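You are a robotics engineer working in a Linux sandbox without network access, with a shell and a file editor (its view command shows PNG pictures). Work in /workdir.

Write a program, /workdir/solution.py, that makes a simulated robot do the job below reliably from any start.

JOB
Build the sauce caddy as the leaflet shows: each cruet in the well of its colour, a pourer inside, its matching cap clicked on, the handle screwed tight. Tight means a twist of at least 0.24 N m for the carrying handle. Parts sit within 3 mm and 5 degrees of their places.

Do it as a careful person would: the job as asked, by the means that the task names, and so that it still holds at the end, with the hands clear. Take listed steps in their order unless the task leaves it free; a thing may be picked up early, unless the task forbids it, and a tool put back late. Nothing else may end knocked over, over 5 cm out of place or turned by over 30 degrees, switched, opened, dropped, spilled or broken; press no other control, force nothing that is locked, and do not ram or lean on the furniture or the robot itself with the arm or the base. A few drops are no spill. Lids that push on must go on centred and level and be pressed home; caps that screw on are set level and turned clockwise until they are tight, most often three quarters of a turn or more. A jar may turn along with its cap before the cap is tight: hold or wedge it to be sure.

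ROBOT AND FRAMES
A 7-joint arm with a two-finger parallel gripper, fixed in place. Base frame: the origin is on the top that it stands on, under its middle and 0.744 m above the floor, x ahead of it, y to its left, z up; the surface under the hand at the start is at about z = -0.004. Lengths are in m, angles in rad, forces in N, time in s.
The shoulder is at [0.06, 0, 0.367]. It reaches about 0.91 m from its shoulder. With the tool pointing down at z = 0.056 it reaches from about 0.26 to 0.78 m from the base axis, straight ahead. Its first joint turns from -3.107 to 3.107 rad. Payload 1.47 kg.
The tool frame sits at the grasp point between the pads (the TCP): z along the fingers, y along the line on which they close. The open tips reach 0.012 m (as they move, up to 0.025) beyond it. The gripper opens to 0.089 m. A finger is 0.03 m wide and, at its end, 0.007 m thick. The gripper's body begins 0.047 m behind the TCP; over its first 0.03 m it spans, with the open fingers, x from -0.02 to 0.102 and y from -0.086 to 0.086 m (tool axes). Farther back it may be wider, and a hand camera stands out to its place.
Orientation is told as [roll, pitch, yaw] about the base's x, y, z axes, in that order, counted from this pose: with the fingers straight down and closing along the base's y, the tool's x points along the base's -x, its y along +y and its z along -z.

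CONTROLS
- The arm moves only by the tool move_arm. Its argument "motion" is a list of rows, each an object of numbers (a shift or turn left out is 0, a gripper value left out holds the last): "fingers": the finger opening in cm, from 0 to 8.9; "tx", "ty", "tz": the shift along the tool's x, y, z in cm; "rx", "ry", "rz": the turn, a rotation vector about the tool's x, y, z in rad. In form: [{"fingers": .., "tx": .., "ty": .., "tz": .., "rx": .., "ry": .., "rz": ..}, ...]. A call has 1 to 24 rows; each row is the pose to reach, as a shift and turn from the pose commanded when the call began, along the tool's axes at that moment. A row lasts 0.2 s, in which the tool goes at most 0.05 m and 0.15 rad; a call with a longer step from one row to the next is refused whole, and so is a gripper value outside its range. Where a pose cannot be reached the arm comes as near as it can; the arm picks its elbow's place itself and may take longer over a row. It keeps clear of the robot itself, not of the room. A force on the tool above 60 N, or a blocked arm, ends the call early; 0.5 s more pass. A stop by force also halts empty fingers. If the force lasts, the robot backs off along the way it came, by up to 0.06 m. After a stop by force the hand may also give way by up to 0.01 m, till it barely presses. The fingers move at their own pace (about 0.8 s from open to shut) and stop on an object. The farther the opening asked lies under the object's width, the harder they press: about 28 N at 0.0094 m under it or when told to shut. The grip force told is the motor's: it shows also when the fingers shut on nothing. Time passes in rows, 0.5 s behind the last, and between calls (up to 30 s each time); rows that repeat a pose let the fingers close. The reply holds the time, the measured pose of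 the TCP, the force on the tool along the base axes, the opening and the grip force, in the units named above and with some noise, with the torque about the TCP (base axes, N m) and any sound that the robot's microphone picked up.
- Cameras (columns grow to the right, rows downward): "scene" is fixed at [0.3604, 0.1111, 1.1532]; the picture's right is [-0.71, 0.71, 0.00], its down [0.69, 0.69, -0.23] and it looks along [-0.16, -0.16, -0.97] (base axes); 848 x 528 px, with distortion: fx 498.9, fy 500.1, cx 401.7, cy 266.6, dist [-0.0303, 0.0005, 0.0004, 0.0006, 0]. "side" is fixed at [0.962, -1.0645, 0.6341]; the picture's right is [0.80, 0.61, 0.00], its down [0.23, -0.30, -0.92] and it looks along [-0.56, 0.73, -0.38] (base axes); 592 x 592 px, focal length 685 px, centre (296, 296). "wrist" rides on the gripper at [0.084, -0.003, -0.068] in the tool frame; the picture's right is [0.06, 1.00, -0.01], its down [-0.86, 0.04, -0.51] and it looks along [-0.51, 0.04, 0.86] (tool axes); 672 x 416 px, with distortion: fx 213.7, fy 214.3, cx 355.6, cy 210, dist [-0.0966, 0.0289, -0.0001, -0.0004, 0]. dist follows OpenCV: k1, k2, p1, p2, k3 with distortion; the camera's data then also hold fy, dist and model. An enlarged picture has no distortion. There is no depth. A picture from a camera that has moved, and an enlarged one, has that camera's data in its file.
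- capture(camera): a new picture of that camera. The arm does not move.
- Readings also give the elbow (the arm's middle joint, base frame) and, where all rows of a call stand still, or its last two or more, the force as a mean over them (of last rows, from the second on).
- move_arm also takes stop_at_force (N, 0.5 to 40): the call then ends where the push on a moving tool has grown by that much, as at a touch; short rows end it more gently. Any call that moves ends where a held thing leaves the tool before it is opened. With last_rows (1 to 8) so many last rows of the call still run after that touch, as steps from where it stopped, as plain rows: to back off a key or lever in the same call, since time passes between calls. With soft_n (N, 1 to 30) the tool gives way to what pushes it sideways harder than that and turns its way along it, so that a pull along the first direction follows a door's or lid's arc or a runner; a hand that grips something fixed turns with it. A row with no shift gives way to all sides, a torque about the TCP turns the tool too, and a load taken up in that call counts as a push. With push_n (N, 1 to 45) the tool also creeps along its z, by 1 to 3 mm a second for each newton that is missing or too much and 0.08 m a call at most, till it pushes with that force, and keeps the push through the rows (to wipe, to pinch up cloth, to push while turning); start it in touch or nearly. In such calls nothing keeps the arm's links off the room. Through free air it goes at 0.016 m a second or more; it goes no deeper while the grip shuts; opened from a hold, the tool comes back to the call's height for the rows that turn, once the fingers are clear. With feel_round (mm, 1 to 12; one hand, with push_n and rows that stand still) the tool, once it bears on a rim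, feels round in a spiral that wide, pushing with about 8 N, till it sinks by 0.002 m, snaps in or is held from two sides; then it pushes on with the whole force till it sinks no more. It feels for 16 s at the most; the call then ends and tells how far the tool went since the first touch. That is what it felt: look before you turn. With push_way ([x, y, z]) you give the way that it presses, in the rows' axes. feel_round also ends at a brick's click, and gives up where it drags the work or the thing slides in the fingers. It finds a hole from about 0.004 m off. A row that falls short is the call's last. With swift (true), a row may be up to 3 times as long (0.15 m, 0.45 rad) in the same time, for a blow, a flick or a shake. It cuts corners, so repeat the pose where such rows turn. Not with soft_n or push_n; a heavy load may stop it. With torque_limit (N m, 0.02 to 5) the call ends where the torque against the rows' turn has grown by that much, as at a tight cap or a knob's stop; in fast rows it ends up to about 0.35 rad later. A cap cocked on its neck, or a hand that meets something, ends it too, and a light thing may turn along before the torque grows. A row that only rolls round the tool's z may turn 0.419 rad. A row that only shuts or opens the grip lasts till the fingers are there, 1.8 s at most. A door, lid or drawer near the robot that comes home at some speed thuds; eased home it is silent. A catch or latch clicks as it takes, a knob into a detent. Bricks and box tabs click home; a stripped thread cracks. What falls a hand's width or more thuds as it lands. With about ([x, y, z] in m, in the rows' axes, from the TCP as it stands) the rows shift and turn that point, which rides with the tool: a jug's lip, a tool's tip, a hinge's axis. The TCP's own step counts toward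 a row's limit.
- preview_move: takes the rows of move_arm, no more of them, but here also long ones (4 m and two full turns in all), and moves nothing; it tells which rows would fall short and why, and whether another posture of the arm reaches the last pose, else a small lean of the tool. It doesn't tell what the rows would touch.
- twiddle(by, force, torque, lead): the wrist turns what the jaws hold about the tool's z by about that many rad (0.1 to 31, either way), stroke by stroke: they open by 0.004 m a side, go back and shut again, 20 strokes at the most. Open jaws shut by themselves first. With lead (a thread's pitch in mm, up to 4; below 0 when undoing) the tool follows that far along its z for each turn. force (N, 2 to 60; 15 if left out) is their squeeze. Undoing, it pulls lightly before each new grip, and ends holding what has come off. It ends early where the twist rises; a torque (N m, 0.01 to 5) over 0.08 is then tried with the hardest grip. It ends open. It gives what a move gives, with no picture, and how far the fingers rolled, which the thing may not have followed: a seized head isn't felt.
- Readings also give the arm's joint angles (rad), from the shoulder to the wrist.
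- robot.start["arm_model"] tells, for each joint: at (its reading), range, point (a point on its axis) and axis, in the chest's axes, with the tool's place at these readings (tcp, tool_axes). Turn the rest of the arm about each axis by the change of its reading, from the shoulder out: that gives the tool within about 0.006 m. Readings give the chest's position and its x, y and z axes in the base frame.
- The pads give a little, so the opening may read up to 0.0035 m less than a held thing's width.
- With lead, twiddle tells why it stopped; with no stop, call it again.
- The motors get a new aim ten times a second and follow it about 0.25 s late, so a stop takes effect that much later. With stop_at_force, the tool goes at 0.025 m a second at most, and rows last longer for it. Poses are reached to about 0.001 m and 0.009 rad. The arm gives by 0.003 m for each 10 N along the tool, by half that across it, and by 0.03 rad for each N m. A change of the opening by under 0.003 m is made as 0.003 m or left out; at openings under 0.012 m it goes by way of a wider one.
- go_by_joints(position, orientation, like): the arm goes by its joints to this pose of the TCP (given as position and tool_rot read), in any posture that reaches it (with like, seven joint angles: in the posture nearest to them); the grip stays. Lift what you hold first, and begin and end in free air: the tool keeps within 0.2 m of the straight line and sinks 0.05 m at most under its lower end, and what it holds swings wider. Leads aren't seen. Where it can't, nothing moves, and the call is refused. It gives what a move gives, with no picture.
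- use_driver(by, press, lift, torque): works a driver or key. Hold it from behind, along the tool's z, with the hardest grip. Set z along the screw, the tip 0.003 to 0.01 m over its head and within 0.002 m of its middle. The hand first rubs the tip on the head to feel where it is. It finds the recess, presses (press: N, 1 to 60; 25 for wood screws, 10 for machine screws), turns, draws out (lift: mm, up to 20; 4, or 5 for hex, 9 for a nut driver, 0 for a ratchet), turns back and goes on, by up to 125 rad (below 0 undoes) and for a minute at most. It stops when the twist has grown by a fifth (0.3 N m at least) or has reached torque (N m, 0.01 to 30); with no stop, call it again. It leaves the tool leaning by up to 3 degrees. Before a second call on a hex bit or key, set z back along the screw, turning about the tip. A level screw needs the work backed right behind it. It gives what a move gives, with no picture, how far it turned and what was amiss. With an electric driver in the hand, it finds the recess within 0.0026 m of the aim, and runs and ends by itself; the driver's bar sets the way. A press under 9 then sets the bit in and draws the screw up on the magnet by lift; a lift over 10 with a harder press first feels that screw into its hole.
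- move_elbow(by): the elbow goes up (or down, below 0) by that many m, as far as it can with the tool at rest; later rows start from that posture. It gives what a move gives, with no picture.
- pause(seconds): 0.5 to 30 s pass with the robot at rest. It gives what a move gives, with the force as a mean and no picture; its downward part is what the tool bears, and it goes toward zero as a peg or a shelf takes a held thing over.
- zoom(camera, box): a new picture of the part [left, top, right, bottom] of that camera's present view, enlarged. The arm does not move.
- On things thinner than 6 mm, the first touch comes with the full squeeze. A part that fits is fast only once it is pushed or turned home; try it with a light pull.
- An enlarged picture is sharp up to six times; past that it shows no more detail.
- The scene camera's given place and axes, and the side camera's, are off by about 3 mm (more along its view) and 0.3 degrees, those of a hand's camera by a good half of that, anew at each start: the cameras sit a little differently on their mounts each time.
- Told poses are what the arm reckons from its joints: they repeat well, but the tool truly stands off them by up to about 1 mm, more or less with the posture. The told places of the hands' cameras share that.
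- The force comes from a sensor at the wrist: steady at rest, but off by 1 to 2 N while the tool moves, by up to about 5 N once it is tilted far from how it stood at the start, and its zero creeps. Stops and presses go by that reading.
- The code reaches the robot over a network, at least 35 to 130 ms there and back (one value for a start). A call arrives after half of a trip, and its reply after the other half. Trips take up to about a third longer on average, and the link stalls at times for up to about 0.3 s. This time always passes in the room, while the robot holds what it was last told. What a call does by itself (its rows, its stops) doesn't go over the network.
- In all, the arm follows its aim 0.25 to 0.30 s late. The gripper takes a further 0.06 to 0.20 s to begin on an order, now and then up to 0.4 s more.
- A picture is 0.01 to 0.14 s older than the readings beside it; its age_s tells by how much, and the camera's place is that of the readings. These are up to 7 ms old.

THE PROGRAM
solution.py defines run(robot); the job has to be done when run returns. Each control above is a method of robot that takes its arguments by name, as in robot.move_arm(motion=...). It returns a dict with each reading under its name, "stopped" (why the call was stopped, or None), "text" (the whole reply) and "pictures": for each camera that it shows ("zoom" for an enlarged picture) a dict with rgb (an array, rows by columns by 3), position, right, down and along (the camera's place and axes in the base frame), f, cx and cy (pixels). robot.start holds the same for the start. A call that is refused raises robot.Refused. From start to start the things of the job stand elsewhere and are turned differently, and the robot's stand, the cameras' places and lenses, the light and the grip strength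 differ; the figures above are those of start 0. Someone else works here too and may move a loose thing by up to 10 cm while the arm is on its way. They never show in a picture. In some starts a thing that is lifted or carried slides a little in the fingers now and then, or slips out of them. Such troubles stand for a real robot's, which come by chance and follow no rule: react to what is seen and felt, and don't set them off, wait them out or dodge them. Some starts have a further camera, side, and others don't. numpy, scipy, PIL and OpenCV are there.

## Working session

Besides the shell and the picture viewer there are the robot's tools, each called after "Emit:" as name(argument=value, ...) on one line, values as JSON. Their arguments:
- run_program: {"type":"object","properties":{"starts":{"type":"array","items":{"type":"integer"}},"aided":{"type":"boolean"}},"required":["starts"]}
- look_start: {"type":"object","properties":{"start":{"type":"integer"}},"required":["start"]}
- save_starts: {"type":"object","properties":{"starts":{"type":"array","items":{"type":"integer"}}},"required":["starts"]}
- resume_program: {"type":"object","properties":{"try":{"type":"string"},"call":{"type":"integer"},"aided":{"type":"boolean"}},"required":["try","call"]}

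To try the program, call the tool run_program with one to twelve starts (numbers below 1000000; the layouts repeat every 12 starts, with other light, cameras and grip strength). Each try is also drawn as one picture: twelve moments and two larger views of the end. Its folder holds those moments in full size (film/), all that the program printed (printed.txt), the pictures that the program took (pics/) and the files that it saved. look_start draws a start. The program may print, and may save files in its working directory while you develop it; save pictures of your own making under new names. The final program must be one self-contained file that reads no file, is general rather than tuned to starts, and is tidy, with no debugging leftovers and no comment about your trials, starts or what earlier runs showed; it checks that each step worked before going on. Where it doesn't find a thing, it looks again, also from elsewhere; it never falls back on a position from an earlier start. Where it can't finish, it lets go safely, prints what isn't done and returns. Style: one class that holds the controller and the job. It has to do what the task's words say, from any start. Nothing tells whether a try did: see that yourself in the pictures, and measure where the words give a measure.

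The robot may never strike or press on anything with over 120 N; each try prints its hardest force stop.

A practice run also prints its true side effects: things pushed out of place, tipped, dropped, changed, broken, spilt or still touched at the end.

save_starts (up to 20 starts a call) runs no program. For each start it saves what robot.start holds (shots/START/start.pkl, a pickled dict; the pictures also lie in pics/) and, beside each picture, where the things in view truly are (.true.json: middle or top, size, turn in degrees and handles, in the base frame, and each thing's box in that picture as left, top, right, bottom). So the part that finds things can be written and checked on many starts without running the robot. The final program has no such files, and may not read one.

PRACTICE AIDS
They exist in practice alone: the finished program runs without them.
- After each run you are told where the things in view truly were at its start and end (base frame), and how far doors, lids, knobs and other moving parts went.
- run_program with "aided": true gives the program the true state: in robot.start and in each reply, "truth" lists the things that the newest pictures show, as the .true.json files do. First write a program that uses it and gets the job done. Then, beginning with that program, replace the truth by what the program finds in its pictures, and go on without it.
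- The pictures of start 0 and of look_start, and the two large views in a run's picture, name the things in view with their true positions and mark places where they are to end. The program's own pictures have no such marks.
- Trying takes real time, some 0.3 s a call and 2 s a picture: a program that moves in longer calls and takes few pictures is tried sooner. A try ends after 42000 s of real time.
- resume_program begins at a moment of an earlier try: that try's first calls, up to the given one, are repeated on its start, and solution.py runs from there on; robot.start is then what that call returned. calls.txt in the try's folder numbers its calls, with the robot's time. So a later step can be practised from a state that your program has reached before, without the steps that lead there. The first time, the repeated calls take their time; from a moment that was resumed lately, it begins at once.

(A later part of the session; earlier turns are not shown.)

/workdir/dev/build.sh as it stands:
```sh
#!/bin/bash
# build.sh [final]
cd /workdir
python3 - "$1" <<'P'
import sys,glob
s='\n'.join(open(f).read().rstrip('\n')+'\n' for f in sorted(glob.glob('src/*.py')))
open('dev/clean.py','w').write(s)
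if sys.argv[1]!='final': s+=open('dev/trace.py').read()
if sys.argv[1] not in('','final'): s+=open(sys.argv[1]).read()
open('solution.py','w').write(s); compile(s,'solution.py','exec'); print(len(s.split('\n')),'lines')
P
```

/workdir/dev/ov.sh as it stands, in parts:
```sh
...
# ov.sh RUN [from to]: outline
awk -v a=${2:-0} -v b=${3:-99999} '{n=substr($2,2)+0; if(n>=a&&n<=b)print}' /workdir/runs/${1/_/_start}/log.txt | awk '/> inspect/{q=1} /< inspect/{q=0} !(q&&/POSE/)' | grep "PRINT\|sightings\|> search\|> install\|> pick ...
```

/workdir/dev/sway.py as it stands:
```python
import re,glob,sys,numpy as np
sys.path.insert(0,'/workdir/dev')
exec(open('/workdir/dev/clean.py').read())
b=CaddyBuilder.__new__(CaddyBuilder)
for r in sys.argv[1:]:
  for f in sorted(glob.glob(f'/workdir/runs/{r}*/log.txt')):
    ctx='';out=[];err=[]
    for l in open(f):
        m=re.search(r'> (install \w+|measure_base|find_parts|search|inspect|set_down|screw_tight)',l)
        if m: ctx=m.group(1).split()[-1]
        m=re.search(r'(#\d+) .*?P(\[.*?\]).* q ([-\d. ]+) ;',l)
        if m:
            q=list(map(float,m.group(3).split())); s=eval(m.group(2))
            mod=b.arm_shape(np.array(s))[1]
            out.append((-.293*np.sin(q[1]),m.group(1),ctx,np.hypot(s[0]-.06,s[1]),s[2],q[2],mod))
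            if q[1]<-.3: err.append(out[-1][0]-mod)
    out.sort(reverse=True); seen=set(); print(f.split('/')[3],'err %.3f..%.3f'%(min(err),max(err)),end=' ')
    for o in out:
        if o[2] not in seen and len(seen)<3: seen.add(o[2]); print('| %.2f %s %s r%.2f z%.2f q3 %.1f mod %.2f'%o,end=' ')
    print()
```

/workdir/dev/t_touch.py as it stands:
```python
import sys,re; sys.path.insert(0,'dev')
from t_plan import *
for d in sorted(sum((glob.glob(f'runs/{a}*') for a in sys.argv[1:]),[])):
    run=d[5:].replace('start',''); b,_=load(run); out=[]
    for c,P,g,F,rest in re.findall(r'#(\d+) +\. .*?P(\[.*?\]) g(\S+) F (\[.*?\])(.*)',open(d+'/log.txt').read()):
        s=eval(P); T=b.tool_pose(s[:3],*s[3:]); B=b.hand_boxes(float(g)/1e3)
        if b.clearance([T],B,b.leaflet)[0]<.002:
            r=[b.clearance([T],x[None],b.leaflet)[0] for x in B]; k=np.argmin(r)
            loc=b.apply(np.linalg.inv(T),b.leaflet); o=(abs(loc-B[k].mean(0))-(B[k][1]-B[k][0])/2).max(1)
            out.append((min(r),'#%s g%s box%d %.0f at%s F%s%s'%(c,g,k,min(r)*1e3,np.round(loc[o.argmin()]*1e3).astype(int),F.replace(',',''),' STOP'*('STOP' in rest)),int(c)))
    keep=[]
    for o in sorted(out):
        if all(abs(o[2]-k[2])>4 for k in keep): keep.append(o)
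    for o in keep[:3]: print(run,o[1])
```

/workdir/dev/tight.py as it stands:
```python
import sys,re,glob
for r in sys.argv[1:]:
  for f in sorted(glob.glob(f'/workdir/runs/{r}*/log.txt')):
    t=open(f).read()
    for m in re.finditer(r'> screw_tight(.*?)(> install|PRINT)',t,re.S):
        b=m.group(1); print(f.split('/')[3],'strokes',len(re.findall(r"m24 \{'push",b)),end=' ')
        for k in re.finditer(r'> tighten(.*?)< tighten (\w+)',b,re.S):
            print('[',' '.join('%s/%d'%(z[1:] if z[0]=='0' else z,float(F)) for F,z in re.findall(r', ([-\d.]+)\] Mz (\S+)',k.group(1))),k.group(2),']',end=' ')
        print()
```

```bash
cd /workdir; dev/st.sh 024; python3 dev/tight.py 024; python3 dev/sway.py 024; python3 dev/t_touch.py 024 | cut -c1-200 | head -40
```

```text
FELT cap 1 med 1.07 min 1.07 024_164#571 max 1.07 024_164#571
FELT handle 2 med 7.10 min 6.60 024_161#315 max 7.10 024_163#316
SHORT cap 46 med 1.41 min -2.33 024_161#683 max 6.97 024_164#569
SHORT cruet 50 med -0.11 min -0.99 024_164#175 max 1.05 024_169#181
SHORT guard 11 med -0.43 min -2.00 024_164#224 max 29.76 024_169#349
SHORT handle 12 med 8.08 min 5.11 024_158#386 max 16.60 024_161#314
SHORT pourer 47 med 2.52 min 1.06 024_169#638 max 4.78 024_163#441
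SHORT sleeve 10 med 0.29 min -1.84 024_165#79 max 1.21 024_169#156
confirm base 432 med 0.58 min 0.23 024_158:95
confirm cap 90 med 0.83 min 0.61 024_158:170
confirm cruet 108 med 0.73 min 0.50 024_163:65
confirm guard 20 med 0.93 min 0.85 024_163:79
confirm handle 30 med 0.69 min 0.56 024_163:86
confirm pourer 96 med 0.89 min 0.67 024_163:103
confirm sleeve 20 med 0.88 min 0.75 024_169:55
cost  417 med 1.78 max 41.38 024_171#239
elbow y (wall)  2667 med -0.02 max 0.14 024_163#189
seat dz cap 45 med -0.00 min -0.74 024_158#645 max 0.86 024_172#551
seat dz cruet 50 med -0.56 min -1.88 024_163#149 max 0.58 024_172#213
seat dz guard 10 med -0.50 min -1.22 024_171#238 max 0.13 024_166#250
seat dz handle 20 med 4.43 min 0.27 024_163#419 max 7.80 024_163#321
seat dz pourer 47 med 0.19 min -1.64 024_158#621 max 1.60 024_164#439
seat dz sleeve 10 med -0.42 min -1.53 024_165#83 max 0.39 024_164#81
seat score cap 45 med 0.77 min 0.60 024_163#576
seat score cruet 50 med 0.80 min 0.55 024_169#306
seat score guard 10 med 0.88 min 0.85 024_172#235
seat score handle 20 med 0.67 min 0.51 024_169#505
seat score pourer 47 med 0.85 min 0.62 024_163#496
seat score sleeve 10 med 0.83 min 0.71 024_163#97
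seat tilt cap 45 med 0.01 max 0.03 024_166#655
seat tilt cruet 50 med 0.00 max 0.02 024_164#179
seat tilt guard 10 med 0.00 max 0.00 024_166#250
seat tilt handle 20 med 0.01 max 0.02 024_161#320
seat tilt pourer 47 med 0.01 max 0.02 024_169#615
seat tilt sleeve 10 med 0.01 max 0.01 024_171#85
snapF  45 med 29.40 min -1.50 024_158#763 max 41.40 024_169#705
024_start158 strokes 14 [ -0.08/8 -0.07/8 -0.01/18 .17/16 .14/19 .21/14 .26/19 .23/19 .36/16 .43/16 .45/16 True ] 
024_start161 strokes 15 [ -0.05/5 -0.08/11 .11/10 .16/11 .14/9 .15/9 .16/7 .17/12 .21/12 .24/12 .23/12 .24/12 .30/11 .36/12 .39/12 .36/12 .42/12 True ] 
024_start163 strokes 15 [ -0.08/5 -0.07/10 .10/10 .12/10 .14/10 .16/10 .15/10 .20/10 .21/10 .25/10 .24/10 .32/7 .29/11 .35/11 .35/11 .39/11 .43/10 True ] 
024_start164 strokes 14 [ -0.04/6 -0.03/10 .17/10 .19/10 .15/10 .25/10 .23/10 .31/10 .28/10 .26/10 .25/9 .24/7 .14/12 .17/12 .09/12 .07/11 .18/11 .27/9 .34/9 .33/9 .33/9 .40/9 .43/8 True ] 
024_start165 strokes 15 [ .02/0 .03/14 .12/18 .10/8 .05/11 .13/8 .12/17 .18/18 .23/28 .31/27 .32/19 .41/19 .49/20 True ] 
024_start166 strokes 17 [ -0.11/6 -0.01/11 .16/11 .16/11 .21/11 .19/11 .26/11 .24/11 .33/12 .33/12 .43/12 .46/12 True ] 
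024_start167 strokes 19 [ -0.08/5 -0.05/10 .13/10 .16/10 .06/9 .11/10 .13/8 .10/11 .14/11 .18/11 .20/12 .25/11 .25/11 .25/11 .23/11 .36/11 .40/11 .39/8 True ] 
024_start169 strokes 14 [ -0.11/4 -0.12/9 .09/9 .10/9 .14/9 .15/9 .19/9 .22/9 .31/9 .35/9 .36/9 .33/9 .52/9 .46/9 True ] 
024_start171 strokes 14 [ -0.07/4 -0.02/9 .07/9 .05/9 .07/9 .08/9 .12/9 .10/9 .19/8 .15/12 .20/12 .21/12 .33/12 .35/12 .30/12 .36/12 .40/11 .33/11 .26/8 .18/14 .24/13 .31/13 .35/13 .44/12 .48/12 True ] 
024_start172 strokes 18 [ -0.06/5 -0.03/10 .15/10 .16/10 .21/10 .17/10 .29/10 .33/10 .31/10 .35/10 .41/10 .41/10 True ] 
024_start158 err -0.013..0.287 | 0.19 #388 handle r0.27 z0.16 q3 -2.1 mod -0.09 | 0.17 #9 measure_base r0.32 z0.32 q3 -0.4 mod 0.15 | 0.17 #720 cap r0.27 z0.21 q3 -0.4 mod 0.15 
024_start161 err -0.010..0.013 | 0.14 #776 cap r0.29 z0.21 q3 -0.2 mod 0.13 | 0.14 #303 inspect r0.29 z0.20 q3 -0.0 mod 0.15 | 0.11 #68 sleeve r0.33 z0.27 q3 -0.2 mod 0.12 
024_start163 err -0.011..0.022 | 0.17 #432 pourer r0.26 z0.20 q3 -0.4 mod 0.15 | 0.14 #9 measure_base r0.33 z0.34 q3 -0.1 mod 0.14 | 0.14 #3  r0.33 z0.35 q3 0.0 mod 0.14 
024_start164 err -0.007..0.022 | 0.14 #9 measure_base r0.33 z0.34 q3 -0.1 mod 0.14 | 0.14 #425 pourer r0.22 z0.17 q3 0.1 mod 0.13 | 0.14 #4  r0.33 z0.35 q3 0.3 mod 0.14 
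024_start165 err -0.012..0.059 | 0.17 #521 search r0.31 z0.29 q3 -0.5 mod 0.15 | 0.17 #495 pourer r0.24 z0.23 q3 -0.4 mod 0.15 | 0.17 #165 cruet r0.22 z0.18 q3 -0.5 mod 0.15 
024_start166 err -0.012..0.026 | 0.17 #8 measure_base r0.32 z0.32 q3 -0.4 mod 0.15 | 0.14 #682 cap r0.29 z0.24 q3 0.1 mod 0.13 | 0.14 #60 sleeve r0.29 z0.23 q3 -0.2 mod 0.14 
024_start167 err -0.013..0.022 | 0.14 #5 measure_base r0.33 z0.35 q3 0.0 mod 0.14 | 0.14 #4  r0.33 z0.35 q3 0.0 mod 0.14 | 0.11 #571 cap r0.30 z0.20 q3 -0.2 mod 0.10 
024_start169 err -0.011..0.021 | 0.17 #9 measure_base r0.32 z0.32 q3 -0.3 mod 0.15 | 0.17 #761 cap r0.28 z0.22 q3 -0.4 mod 0.15 | 0.17 #67 search r0.32 z0.33 q3 0.4 mod 0.15 
024_start171 err -0.008..0.015 | 0.14 #9 measure_base r0.33 z0.34 q3 -0.1 mod 0.14 | 0.14 #675 cap r0.27 z0.18 q3 0.2 mod 0.13 | 0.14 #5  r0.33 z0.35 q3 0.1 mod 0.14 
024_start172 err -0.007..0.021 | 0.14 #98 cruet r0.15 z0.17 q3 -0.0 mod 0.14 | 0.14 #9 measure_base r0.33 z0.33 q3 -0.3 mod 0.14 | 0.14 #381 pourer r0.26 z0.20 q3 -0.3 mod 0.15 
024_164 #61 g35.2 box4 0 at[-15 -24  24] F[0.1 -0.1 -0.2]
```

```bash
cd /workdir; ls runs/024_start166 runs/024_start166/film; cat dev/trace.py | head -130; df -h /workdir | tail -1
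```

```text
runs/024_start166:
calls.txt
film
film.png
log.txt
pics
printed.txt
solution.py
states.pkl
views.pkl

runs/024_start166/film:
00_0s.png
01_52s.png
02_75s.png
03_146s.png
04_187s.png
05_259s.png
06_321s.png
07_447s.png
08_556s.png
09_763s.png
10_892s.png
11_1040s.png


# ---- dev tracing
import time as _time, pickle as _pickle, traceback as _tb
_LOG=open('log.txt','w'); _D=[0]; _N=[0,0]; _VIEWS=[]
def _f(x):
    if isinstance(x,SimpleNamespace):
        if hasattr(x,'kind'): return '%s/%s@%s'%(x.kind,getattr(x,'colour',''),np.round(x.pose[:3,3]*1e3,1).tolist())+('' if x.pose[2,2]>.999 else ' ax%s'%np.round(x.pose[:3,2],2).tolist())
        return 'view%s'%getattr(x,'n','')
    if isinstance(x,np.ndarray) and x.shape==(4,4): return 'P%s'%np.round(_B[0].stance(x),3).tolist()
    if isinstance(x,(np.ndarray,float,np.floating)): return str(np.round(x,4).tolist()) if np.size(x)<8 else 'arr'
    if isinstance(x,(list,tuple)): return '[%d]'%len(x) if len(x)>7 else '['+' '.join(map(_f,x))+']'
    if callable(x): return x.__name__
    return str(x).replace('\n',' | ')
def _log(*a): print('%6.1f #%d '%(_B[0].reply['time_s'],_N[0])+' '*_D[0]+' '.join(map(_f,a)),file=_LOG,flush=True)
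CaddyBuilder.log=lambda s,*a:_log(*a)
_B=[None]
def _wrap(name,enter):
    fn=getattr(CaddyBuilder,name,None)
    if fn is None: return
    def g(s,*a,**k):
        if enter: _log('>',name,*a)
        _D[0]+=1
        try: r=fn(s,*a,**k)
        finally: _D[0]-=1
        if r is not None or not enter: _log('<',name,r)
        return r
    setattr(CaddyBuilder,name,g)
for _n in 'install pick insert inspect search stand_up set_down find_base measure_base find_parts screw_tight tighten click_on back_off change_posture_ unwind take_out nudge give_up feel_in'.split(): _wrap(_n,True)
for _n in 'sort_out is_seated height_over_seat final_check'.split(): _wrap(_n,False)
_Q=[0]; _BEST=[]
def _quiet(name):
    fn=getattr(CaddyBuilder,name)
    def g(s,*a,**k):
        _Q[0]+=1
        try: r=fn(s,*a,**k)
        finally: _Q[0]-=1
        if name=='sightings': _log('sightings',a[1],' '.join('%.2f/%d%s%s'%(p.score,len(p.weights),np.round(s.middle(p)[:2]*1e3).astype(int).tolist(),'' if p.pose[2,2]>.9 else 't%dy%d'%(np.degrees(np.arccos(np.clip(p.pose[2,2],-1,1))),np.degrees(np.arctan2(p.pose[1,2],p.pose[0,2])))) for p in r[:8]))
        return r
    setattr(CaddyBuilder,name,g)
_quiet('sightings'); _quiet('find_base')
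_fit=CaddyBuilder.fit
def _fit2(s,view,part,*a,**k):
    r=_fit(s,view,part,*a,**k)
    _BEST.append((SimpleNamespace(n=view.n),_light(r,('match',)))); del _BEST[:-8]
    if not _Q[0]:
        _log('fit',view,part.kind,'held' if part is s.held else '','%.2f shown %.2f'%(r.score,r.shown),'d',np.round((r.pose-part.pose)[:3,3]*1e3,1),'rot',np.round(cv2.Rodrigues(r.pose[:3,:3]@part.pose[:3,:3].T)[0].ravel(),3))
        _VIEWS[view.n]['fits'].append((part.kind,part.pose.copy(),r.pose.copy(),r.score))
    return r
CaddyBuilder.fit=_fit2
_vo=CaddyBuilder.view_of
def _vo2(s,p):
    _B[0]=s; v=_vo(s,p); v.n=len(_VIEWS)
    _VIEWS.append(dict(p,rgb=cv2.imencode('.jpg',p['rgb'],[1,97,cv2.IMWRITE_JPEG_SAMPLING_FACTOR,cv2.IMWRITE_JPEG_SAMPLING_FACTOR_444])[1],tool=s.tool,gap=s.gap,call=_N[0],fits=[],fix=s.mount_fix,scale=s.scale,table=s.table,parts=[(q.kind,getattr(q,'colour',None),q.pose.copy(),q is s.held,getattr(q,'seat',None)) for q in s.parts]))
    return v
CaddyBuilder.view_of=_vo2
_KEYS={'stopped','text','time_s','position','tool_rot','contact_force','moment','grip_width','finger_force','joint angles','elbow','chest position','chest axes','pictures','truth','mean force',"joints allow a turn about the tool's z of"}
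class _Robot:
    def __init__(s,r): s.r=r; s.start=r.start; s.Refused=r.Refused; s.seen={}
    def __getattr__(s,name):
        def g(**k):
            _N[0]+=1
            r=getattr(s.r,name)(**k)
            opts={a:b for a,b in k.items() if a not in('motion','box','camera')}
            extra=[l for l in r['text'].split('\n') if l.split(':')[0] not in _KEYS]
            if name=='preview_move':
                if 'fall short: row' in r['text']: _log('preview',r['text'][r['text'].find('('):][:130])
            elif name!='zoom':
                b=_B[0]; T=b.frame(r['position'],Rotation.from_euler('xyz',r['tool_rot']).as_rotvec())@FINGERS_DOWN
                _log('.',name if name!='move_arm' else 'm%d'%len(k['motion']),opts if opts and name!='go_by_joints' else '',T,'g%.1f'%(r['grip_width']*1e3),'F',np.round(r['contact_force'],1),'Mz %.2f q '%r['moment'][2]+' '.join('%.1f'%q for q in r['joint angles'])+' ;','STOP' if r['stopped'] else '',re.sub('; the commanded pose now lies[^|]*| on the tool changed by as much as was asked','',' | '.join(extra))[:500])
            return r
        return g
_inst=CaddyBuilder.install; _SN={}
def _light(x,drop): return SimpleNamespace(**{k:v for k,v in vars(x).items() if k not in drop})
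def _inst2(s,*a):
    d={k:v for k,v in vars(s).items() if k not in('robot','base','overviews','reply')}
    d['parts']=[_light(p,('fits','match')) for p in s.parts]; d['first_view']=_light(s.first_view,('rgb','slopes','field'))
    _SN[_N[0]]=_pickle.dumps((a,d)); _SN['ov']=[_light(v,('rgb','slopes','field')) for v in s.overviews]
    return _inst(s,*a)
CaddyBuilder.install=_inst2
_print=print
def print(*a,**k):
    if 'file' not in k: _log('PRINT',*a)
    _print(*a,**k)
_bp=CaddyBuilder.best_pose
def _bp2(s,poses,cost,*a):
    r=_bp(s,poses,cost,*a); _log('POSE',None if r is None else poses[r],'cost',np.min(cost),None if r is None else cost[r]); return r
CaddyBuilder.best_pose=_bp2
_cf=CaddyBuilder.confirm
def _cf2(s,part,*a):
    old=part.pose.copy(); _Q[0]+=1; _BEST.clear()
    try: _cf(s,part,*a)
    finally:
        _Q[0]-=1
        if _BEST:
            v,r=max(_BEST,key=lambda e:e[1].score); _VIEWS[v.n]['fits'].append((part.kind,old,r.pose.copy(),r.score))
            _log('confirm',v,part.kind,'%.2f shown %.2f'%(r.score,r.shown),'d',np.round((r.pose-old)[:3,3]*1e3,1),'yaw %.3f'%cv2.Rodrigues(r.pose[:3,:3]@old[:3,:3].T)[0].ravel()[2])
CaddyBuilder.confirm=_cf2
_run=run
def run(robot):
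    t=_time.time(); c=_time.process_time()
    try: _run(_Robot(robot))
    except Exception: _log('CRASH',_tb.format_exc()); print(_tb.format_exc()[-120:])
    import resource; _log('END real %.0f cpu %.0f MB %d'%(_time.time()-t,_time.process_time()-c,resource.getrusage(0).ru_maxrss/1e3))
    _pickle.dump(_SN,open('states.pkl','wb'))
    _pickle.dump(_VIEWS,open('views.pkl','wb'))
/dev/vda        252G  7.7G   74G  10% /
```

```bash
cd /workdir; awk '{n=substr($2,2)+0; if(n>=372&&n<=398)print}' runs/024_start158/log.txt | sed 's/^ *[0-9.]* //; s/  */ /g; s/, / /g' | cut -c1-170 | grep -v "fit view"
```

```text
#372 POSE P[0.302 -0.125 0.142 -1.401 1.195] cost 5.0438 5.0438
#373 . m5 P[0.206 -0.37 0.212 2.471 -0.337] g33.2 F [-0.8 -0.6 -1.1] Mz 0.04 q -1.4 -0.2 0.2 2.7 0.6 0.5 1.9 ; 
#374 . m22 P[0.234 -0.301 0.212 1.394 0.005] g33.2 F [-0.4 -0.7 -1.2] Mz -0.01 q -1.3 -0.2 0.3 2.6 0.1 0.7 1.3 ; 
#375 . go_by_joints P[0.234 -0.301 0.212 1.396 0.003] g33.2 F [-0.7 -1.1 -1.0] Mz -0.01 q -1.1 -0.2 0.1 2.6 0.0 0.7 1.4 ; 
#376 . m16 P[0.257 -0.24 0.212 0.417 0.004] g33.2 F [-0.9 -1.1 -0.9] Mz -0.01 q -0.9 -0.4 -0.0 2.8 -0.0 0.7 0.4 ; 
#377 . m16 P[0.281 -0.18 0.212 -0.524 0.0] g33.2 F [-0.6 -1.1 -0.8] Mz -0.01 q -0.6 -0.5 -0.1 2.8 -0.1 0.8 -0.5 ; 
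#378 . m24 P[0.301 -0.125 0.212 -1.4 0.628] g33.2 F [-0.7 -0.8 -1.0] Mz -0.03 q -0.1 -0.6 -0.9 2.9 0.3 0.8 -2.0 ; 
#379 . m8 P[0.303 -0.126 0.213 -1.406 1.192] g33.2 F [-0.5 -0.3 -1.1] Mz -0.05 q 0.5 -0.5 -1.8 2.7 0.5 1.1 -2.5 ; 
#380 . go_by_joints P[0.304 -0.126 0.213 -1.408 1.192] g33.2 F [-0.5 -0.4 -0.8] Mz -0.04 q 0.5 -0.6 -1.7 2.7 0.5 1.1 -2.4 ; 
#381 . m1 P[0.302 -0.126 0.201 -1.398 1.19] g33.2 F [-0.5 -0.7 -0.6] Mz -0.02 q 0.5 -0.6 -1.8 2.7 0.5 1.0 -2.4 ; 
#382 confirm view100 base 0.50 shown 0.13 d [1.3 0.3 0.2] yaw -0.003
#384 . m1 P[0.304 -0.124 0.192 -1.39 1.182] g33.2 F [-0.6 -0.7 -0.8] Mz -0.02 q 0.6 -0.6 -1.8 2.7 0.5 1.0 -2.4 ; 
#385 . m2 {'stop_at_force': 6} P[0.305 -0.125 0.157 -1.391 1.169] g33.2 F [-0.5 -0.5 -0.9] Mz -0.03 q 0.7 -0.7 -2.0 2.7 0.4 0.9 -2.5 ; 
#386 . m9 {'stop_at_force': 5} P[0.304 -0.124 0.145 -1.395 1.173] g33.2 F [-4.0 0.9 1.3] Mz 0.02 q 0.8 -0.7 -2.1 2.7 0.4 0.9 -2.5 ; STOP stopped in row 6: the force
#386 SHORT handle [-0.7078 0.3358 5.1141]
#386 < insert True
#387 . m1 P[0.304 -0.124 0.145 -1.392 1.175] g44.8 F [-0.8 -0.7 -0.3] Mz -0.04 q 0.8 -0.7 -2.1 2.7 0.4 0.9 -2.5 ; 
#388 . m3 P[0.282 -0.154 0.162 -1.53 1.173] g44.8 F [-0.7 -0.6 -0.7] Mz -0.05 q 0.7 -0.7 -2.1 2.6 0.4 1.0 -2.5 ; 
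#389 . m3 P[0.283 -0.155 0.221 -1.526 1.173] g44.8 F [-0.5 -0.3 -0.1] Mz -0.06 q 0.4 -0.5 -1.8 2.6 0.5 1.2 -2.4 ; 
#390 confirm view102 base 0.59 shown 0.34 d [0.1 0.5 0.1] yaw 0.004
#391 SEATED handle 0.6839 [-0.0568 0.5259 5.8238] 0.0159
#391 > screw_tight handle/None@[311.8 -113.1 58.2]
#392 . m1 P[0.283 -0.155 0.221 -1.528 1.178] g44.8 F [-0.4 -0.5 -0.5] Mz -0.03 q 0.4 -0.5 -1.8 2.6 0.5 1.2 -2.4 ; 
#393 . m15 P[0.312 -0.112 0.198 -2.0 0.0] g52.1 F [-0.1 -0.9 -0.2] Mz -0.01 q -0.1 -0.5 -0.3 2.9 -0.2 0.7 -1.8 ; 
#394 . go_by_joints P[0.312 -0.113 0.197 -1.999 0.002] g52.1 F [-0.6 -1.1 -0.6] Mz -0.01 q -0.3 -0.5 -0.1 2.9 -0.1 0.7 -1.9 ; 
#395 confirm view104 base 0.52 shown 0.52 d [-0.9 -0.7 0.1] yaw 0.000
#396 . m1 {'stop_at_force': 8} P[0.311 -0.114 0.183 -2.003 0.002] g52.1 F [-0.6 -1.1 -0.5] Mz -0.01 q -0.3 -0.4 -0.2 2.9 -0.1 0.7 -1.9 ; 
#397 . m2 {'stop_at_force': 8} P[0.311 -0.114 0.148 -1.995 -0.002] g52.1 F [-0.8 -0.8 -0.4] Mz -0.01 q -0.3 -0.3 -0.2 2.9 -0.1 0.5 -1.9 ; 
#398 . m1 P[0.311 -0.114 0.148 -1.995 -0.002] g33.2 F [-1.2 -0.6 -0.2] Mz 0.00 q -0.3 -0.3 -0.2 2.9 -0.1 0.5 -1.9 ; 
```

View /workdir/runs/024_start166/film.png

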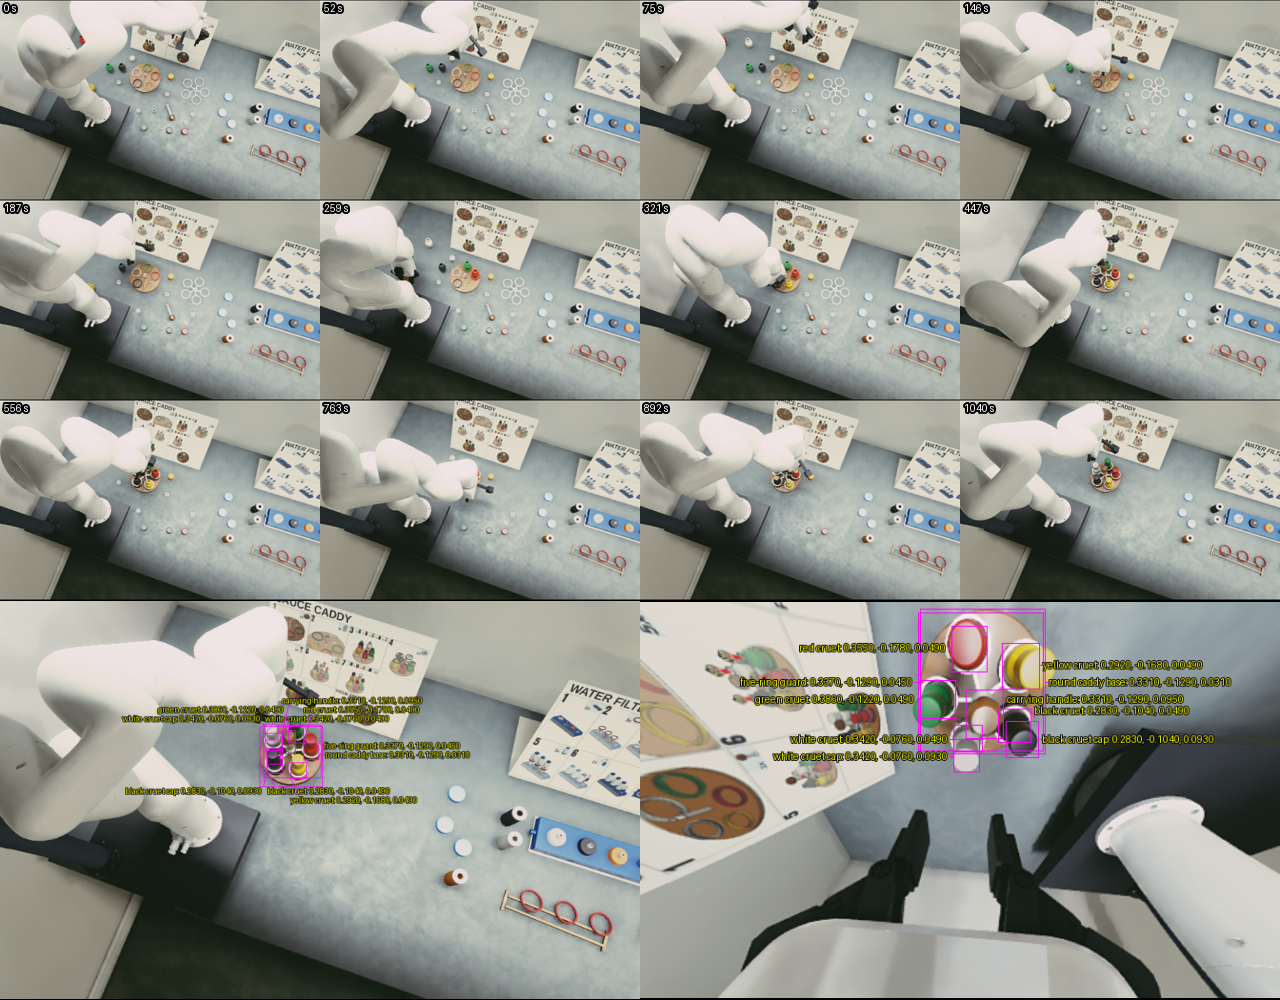

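```bash
cd /workdir; dev/build.sh; grep -c JAWS solution.py
```

```text
1660 lines
2
```

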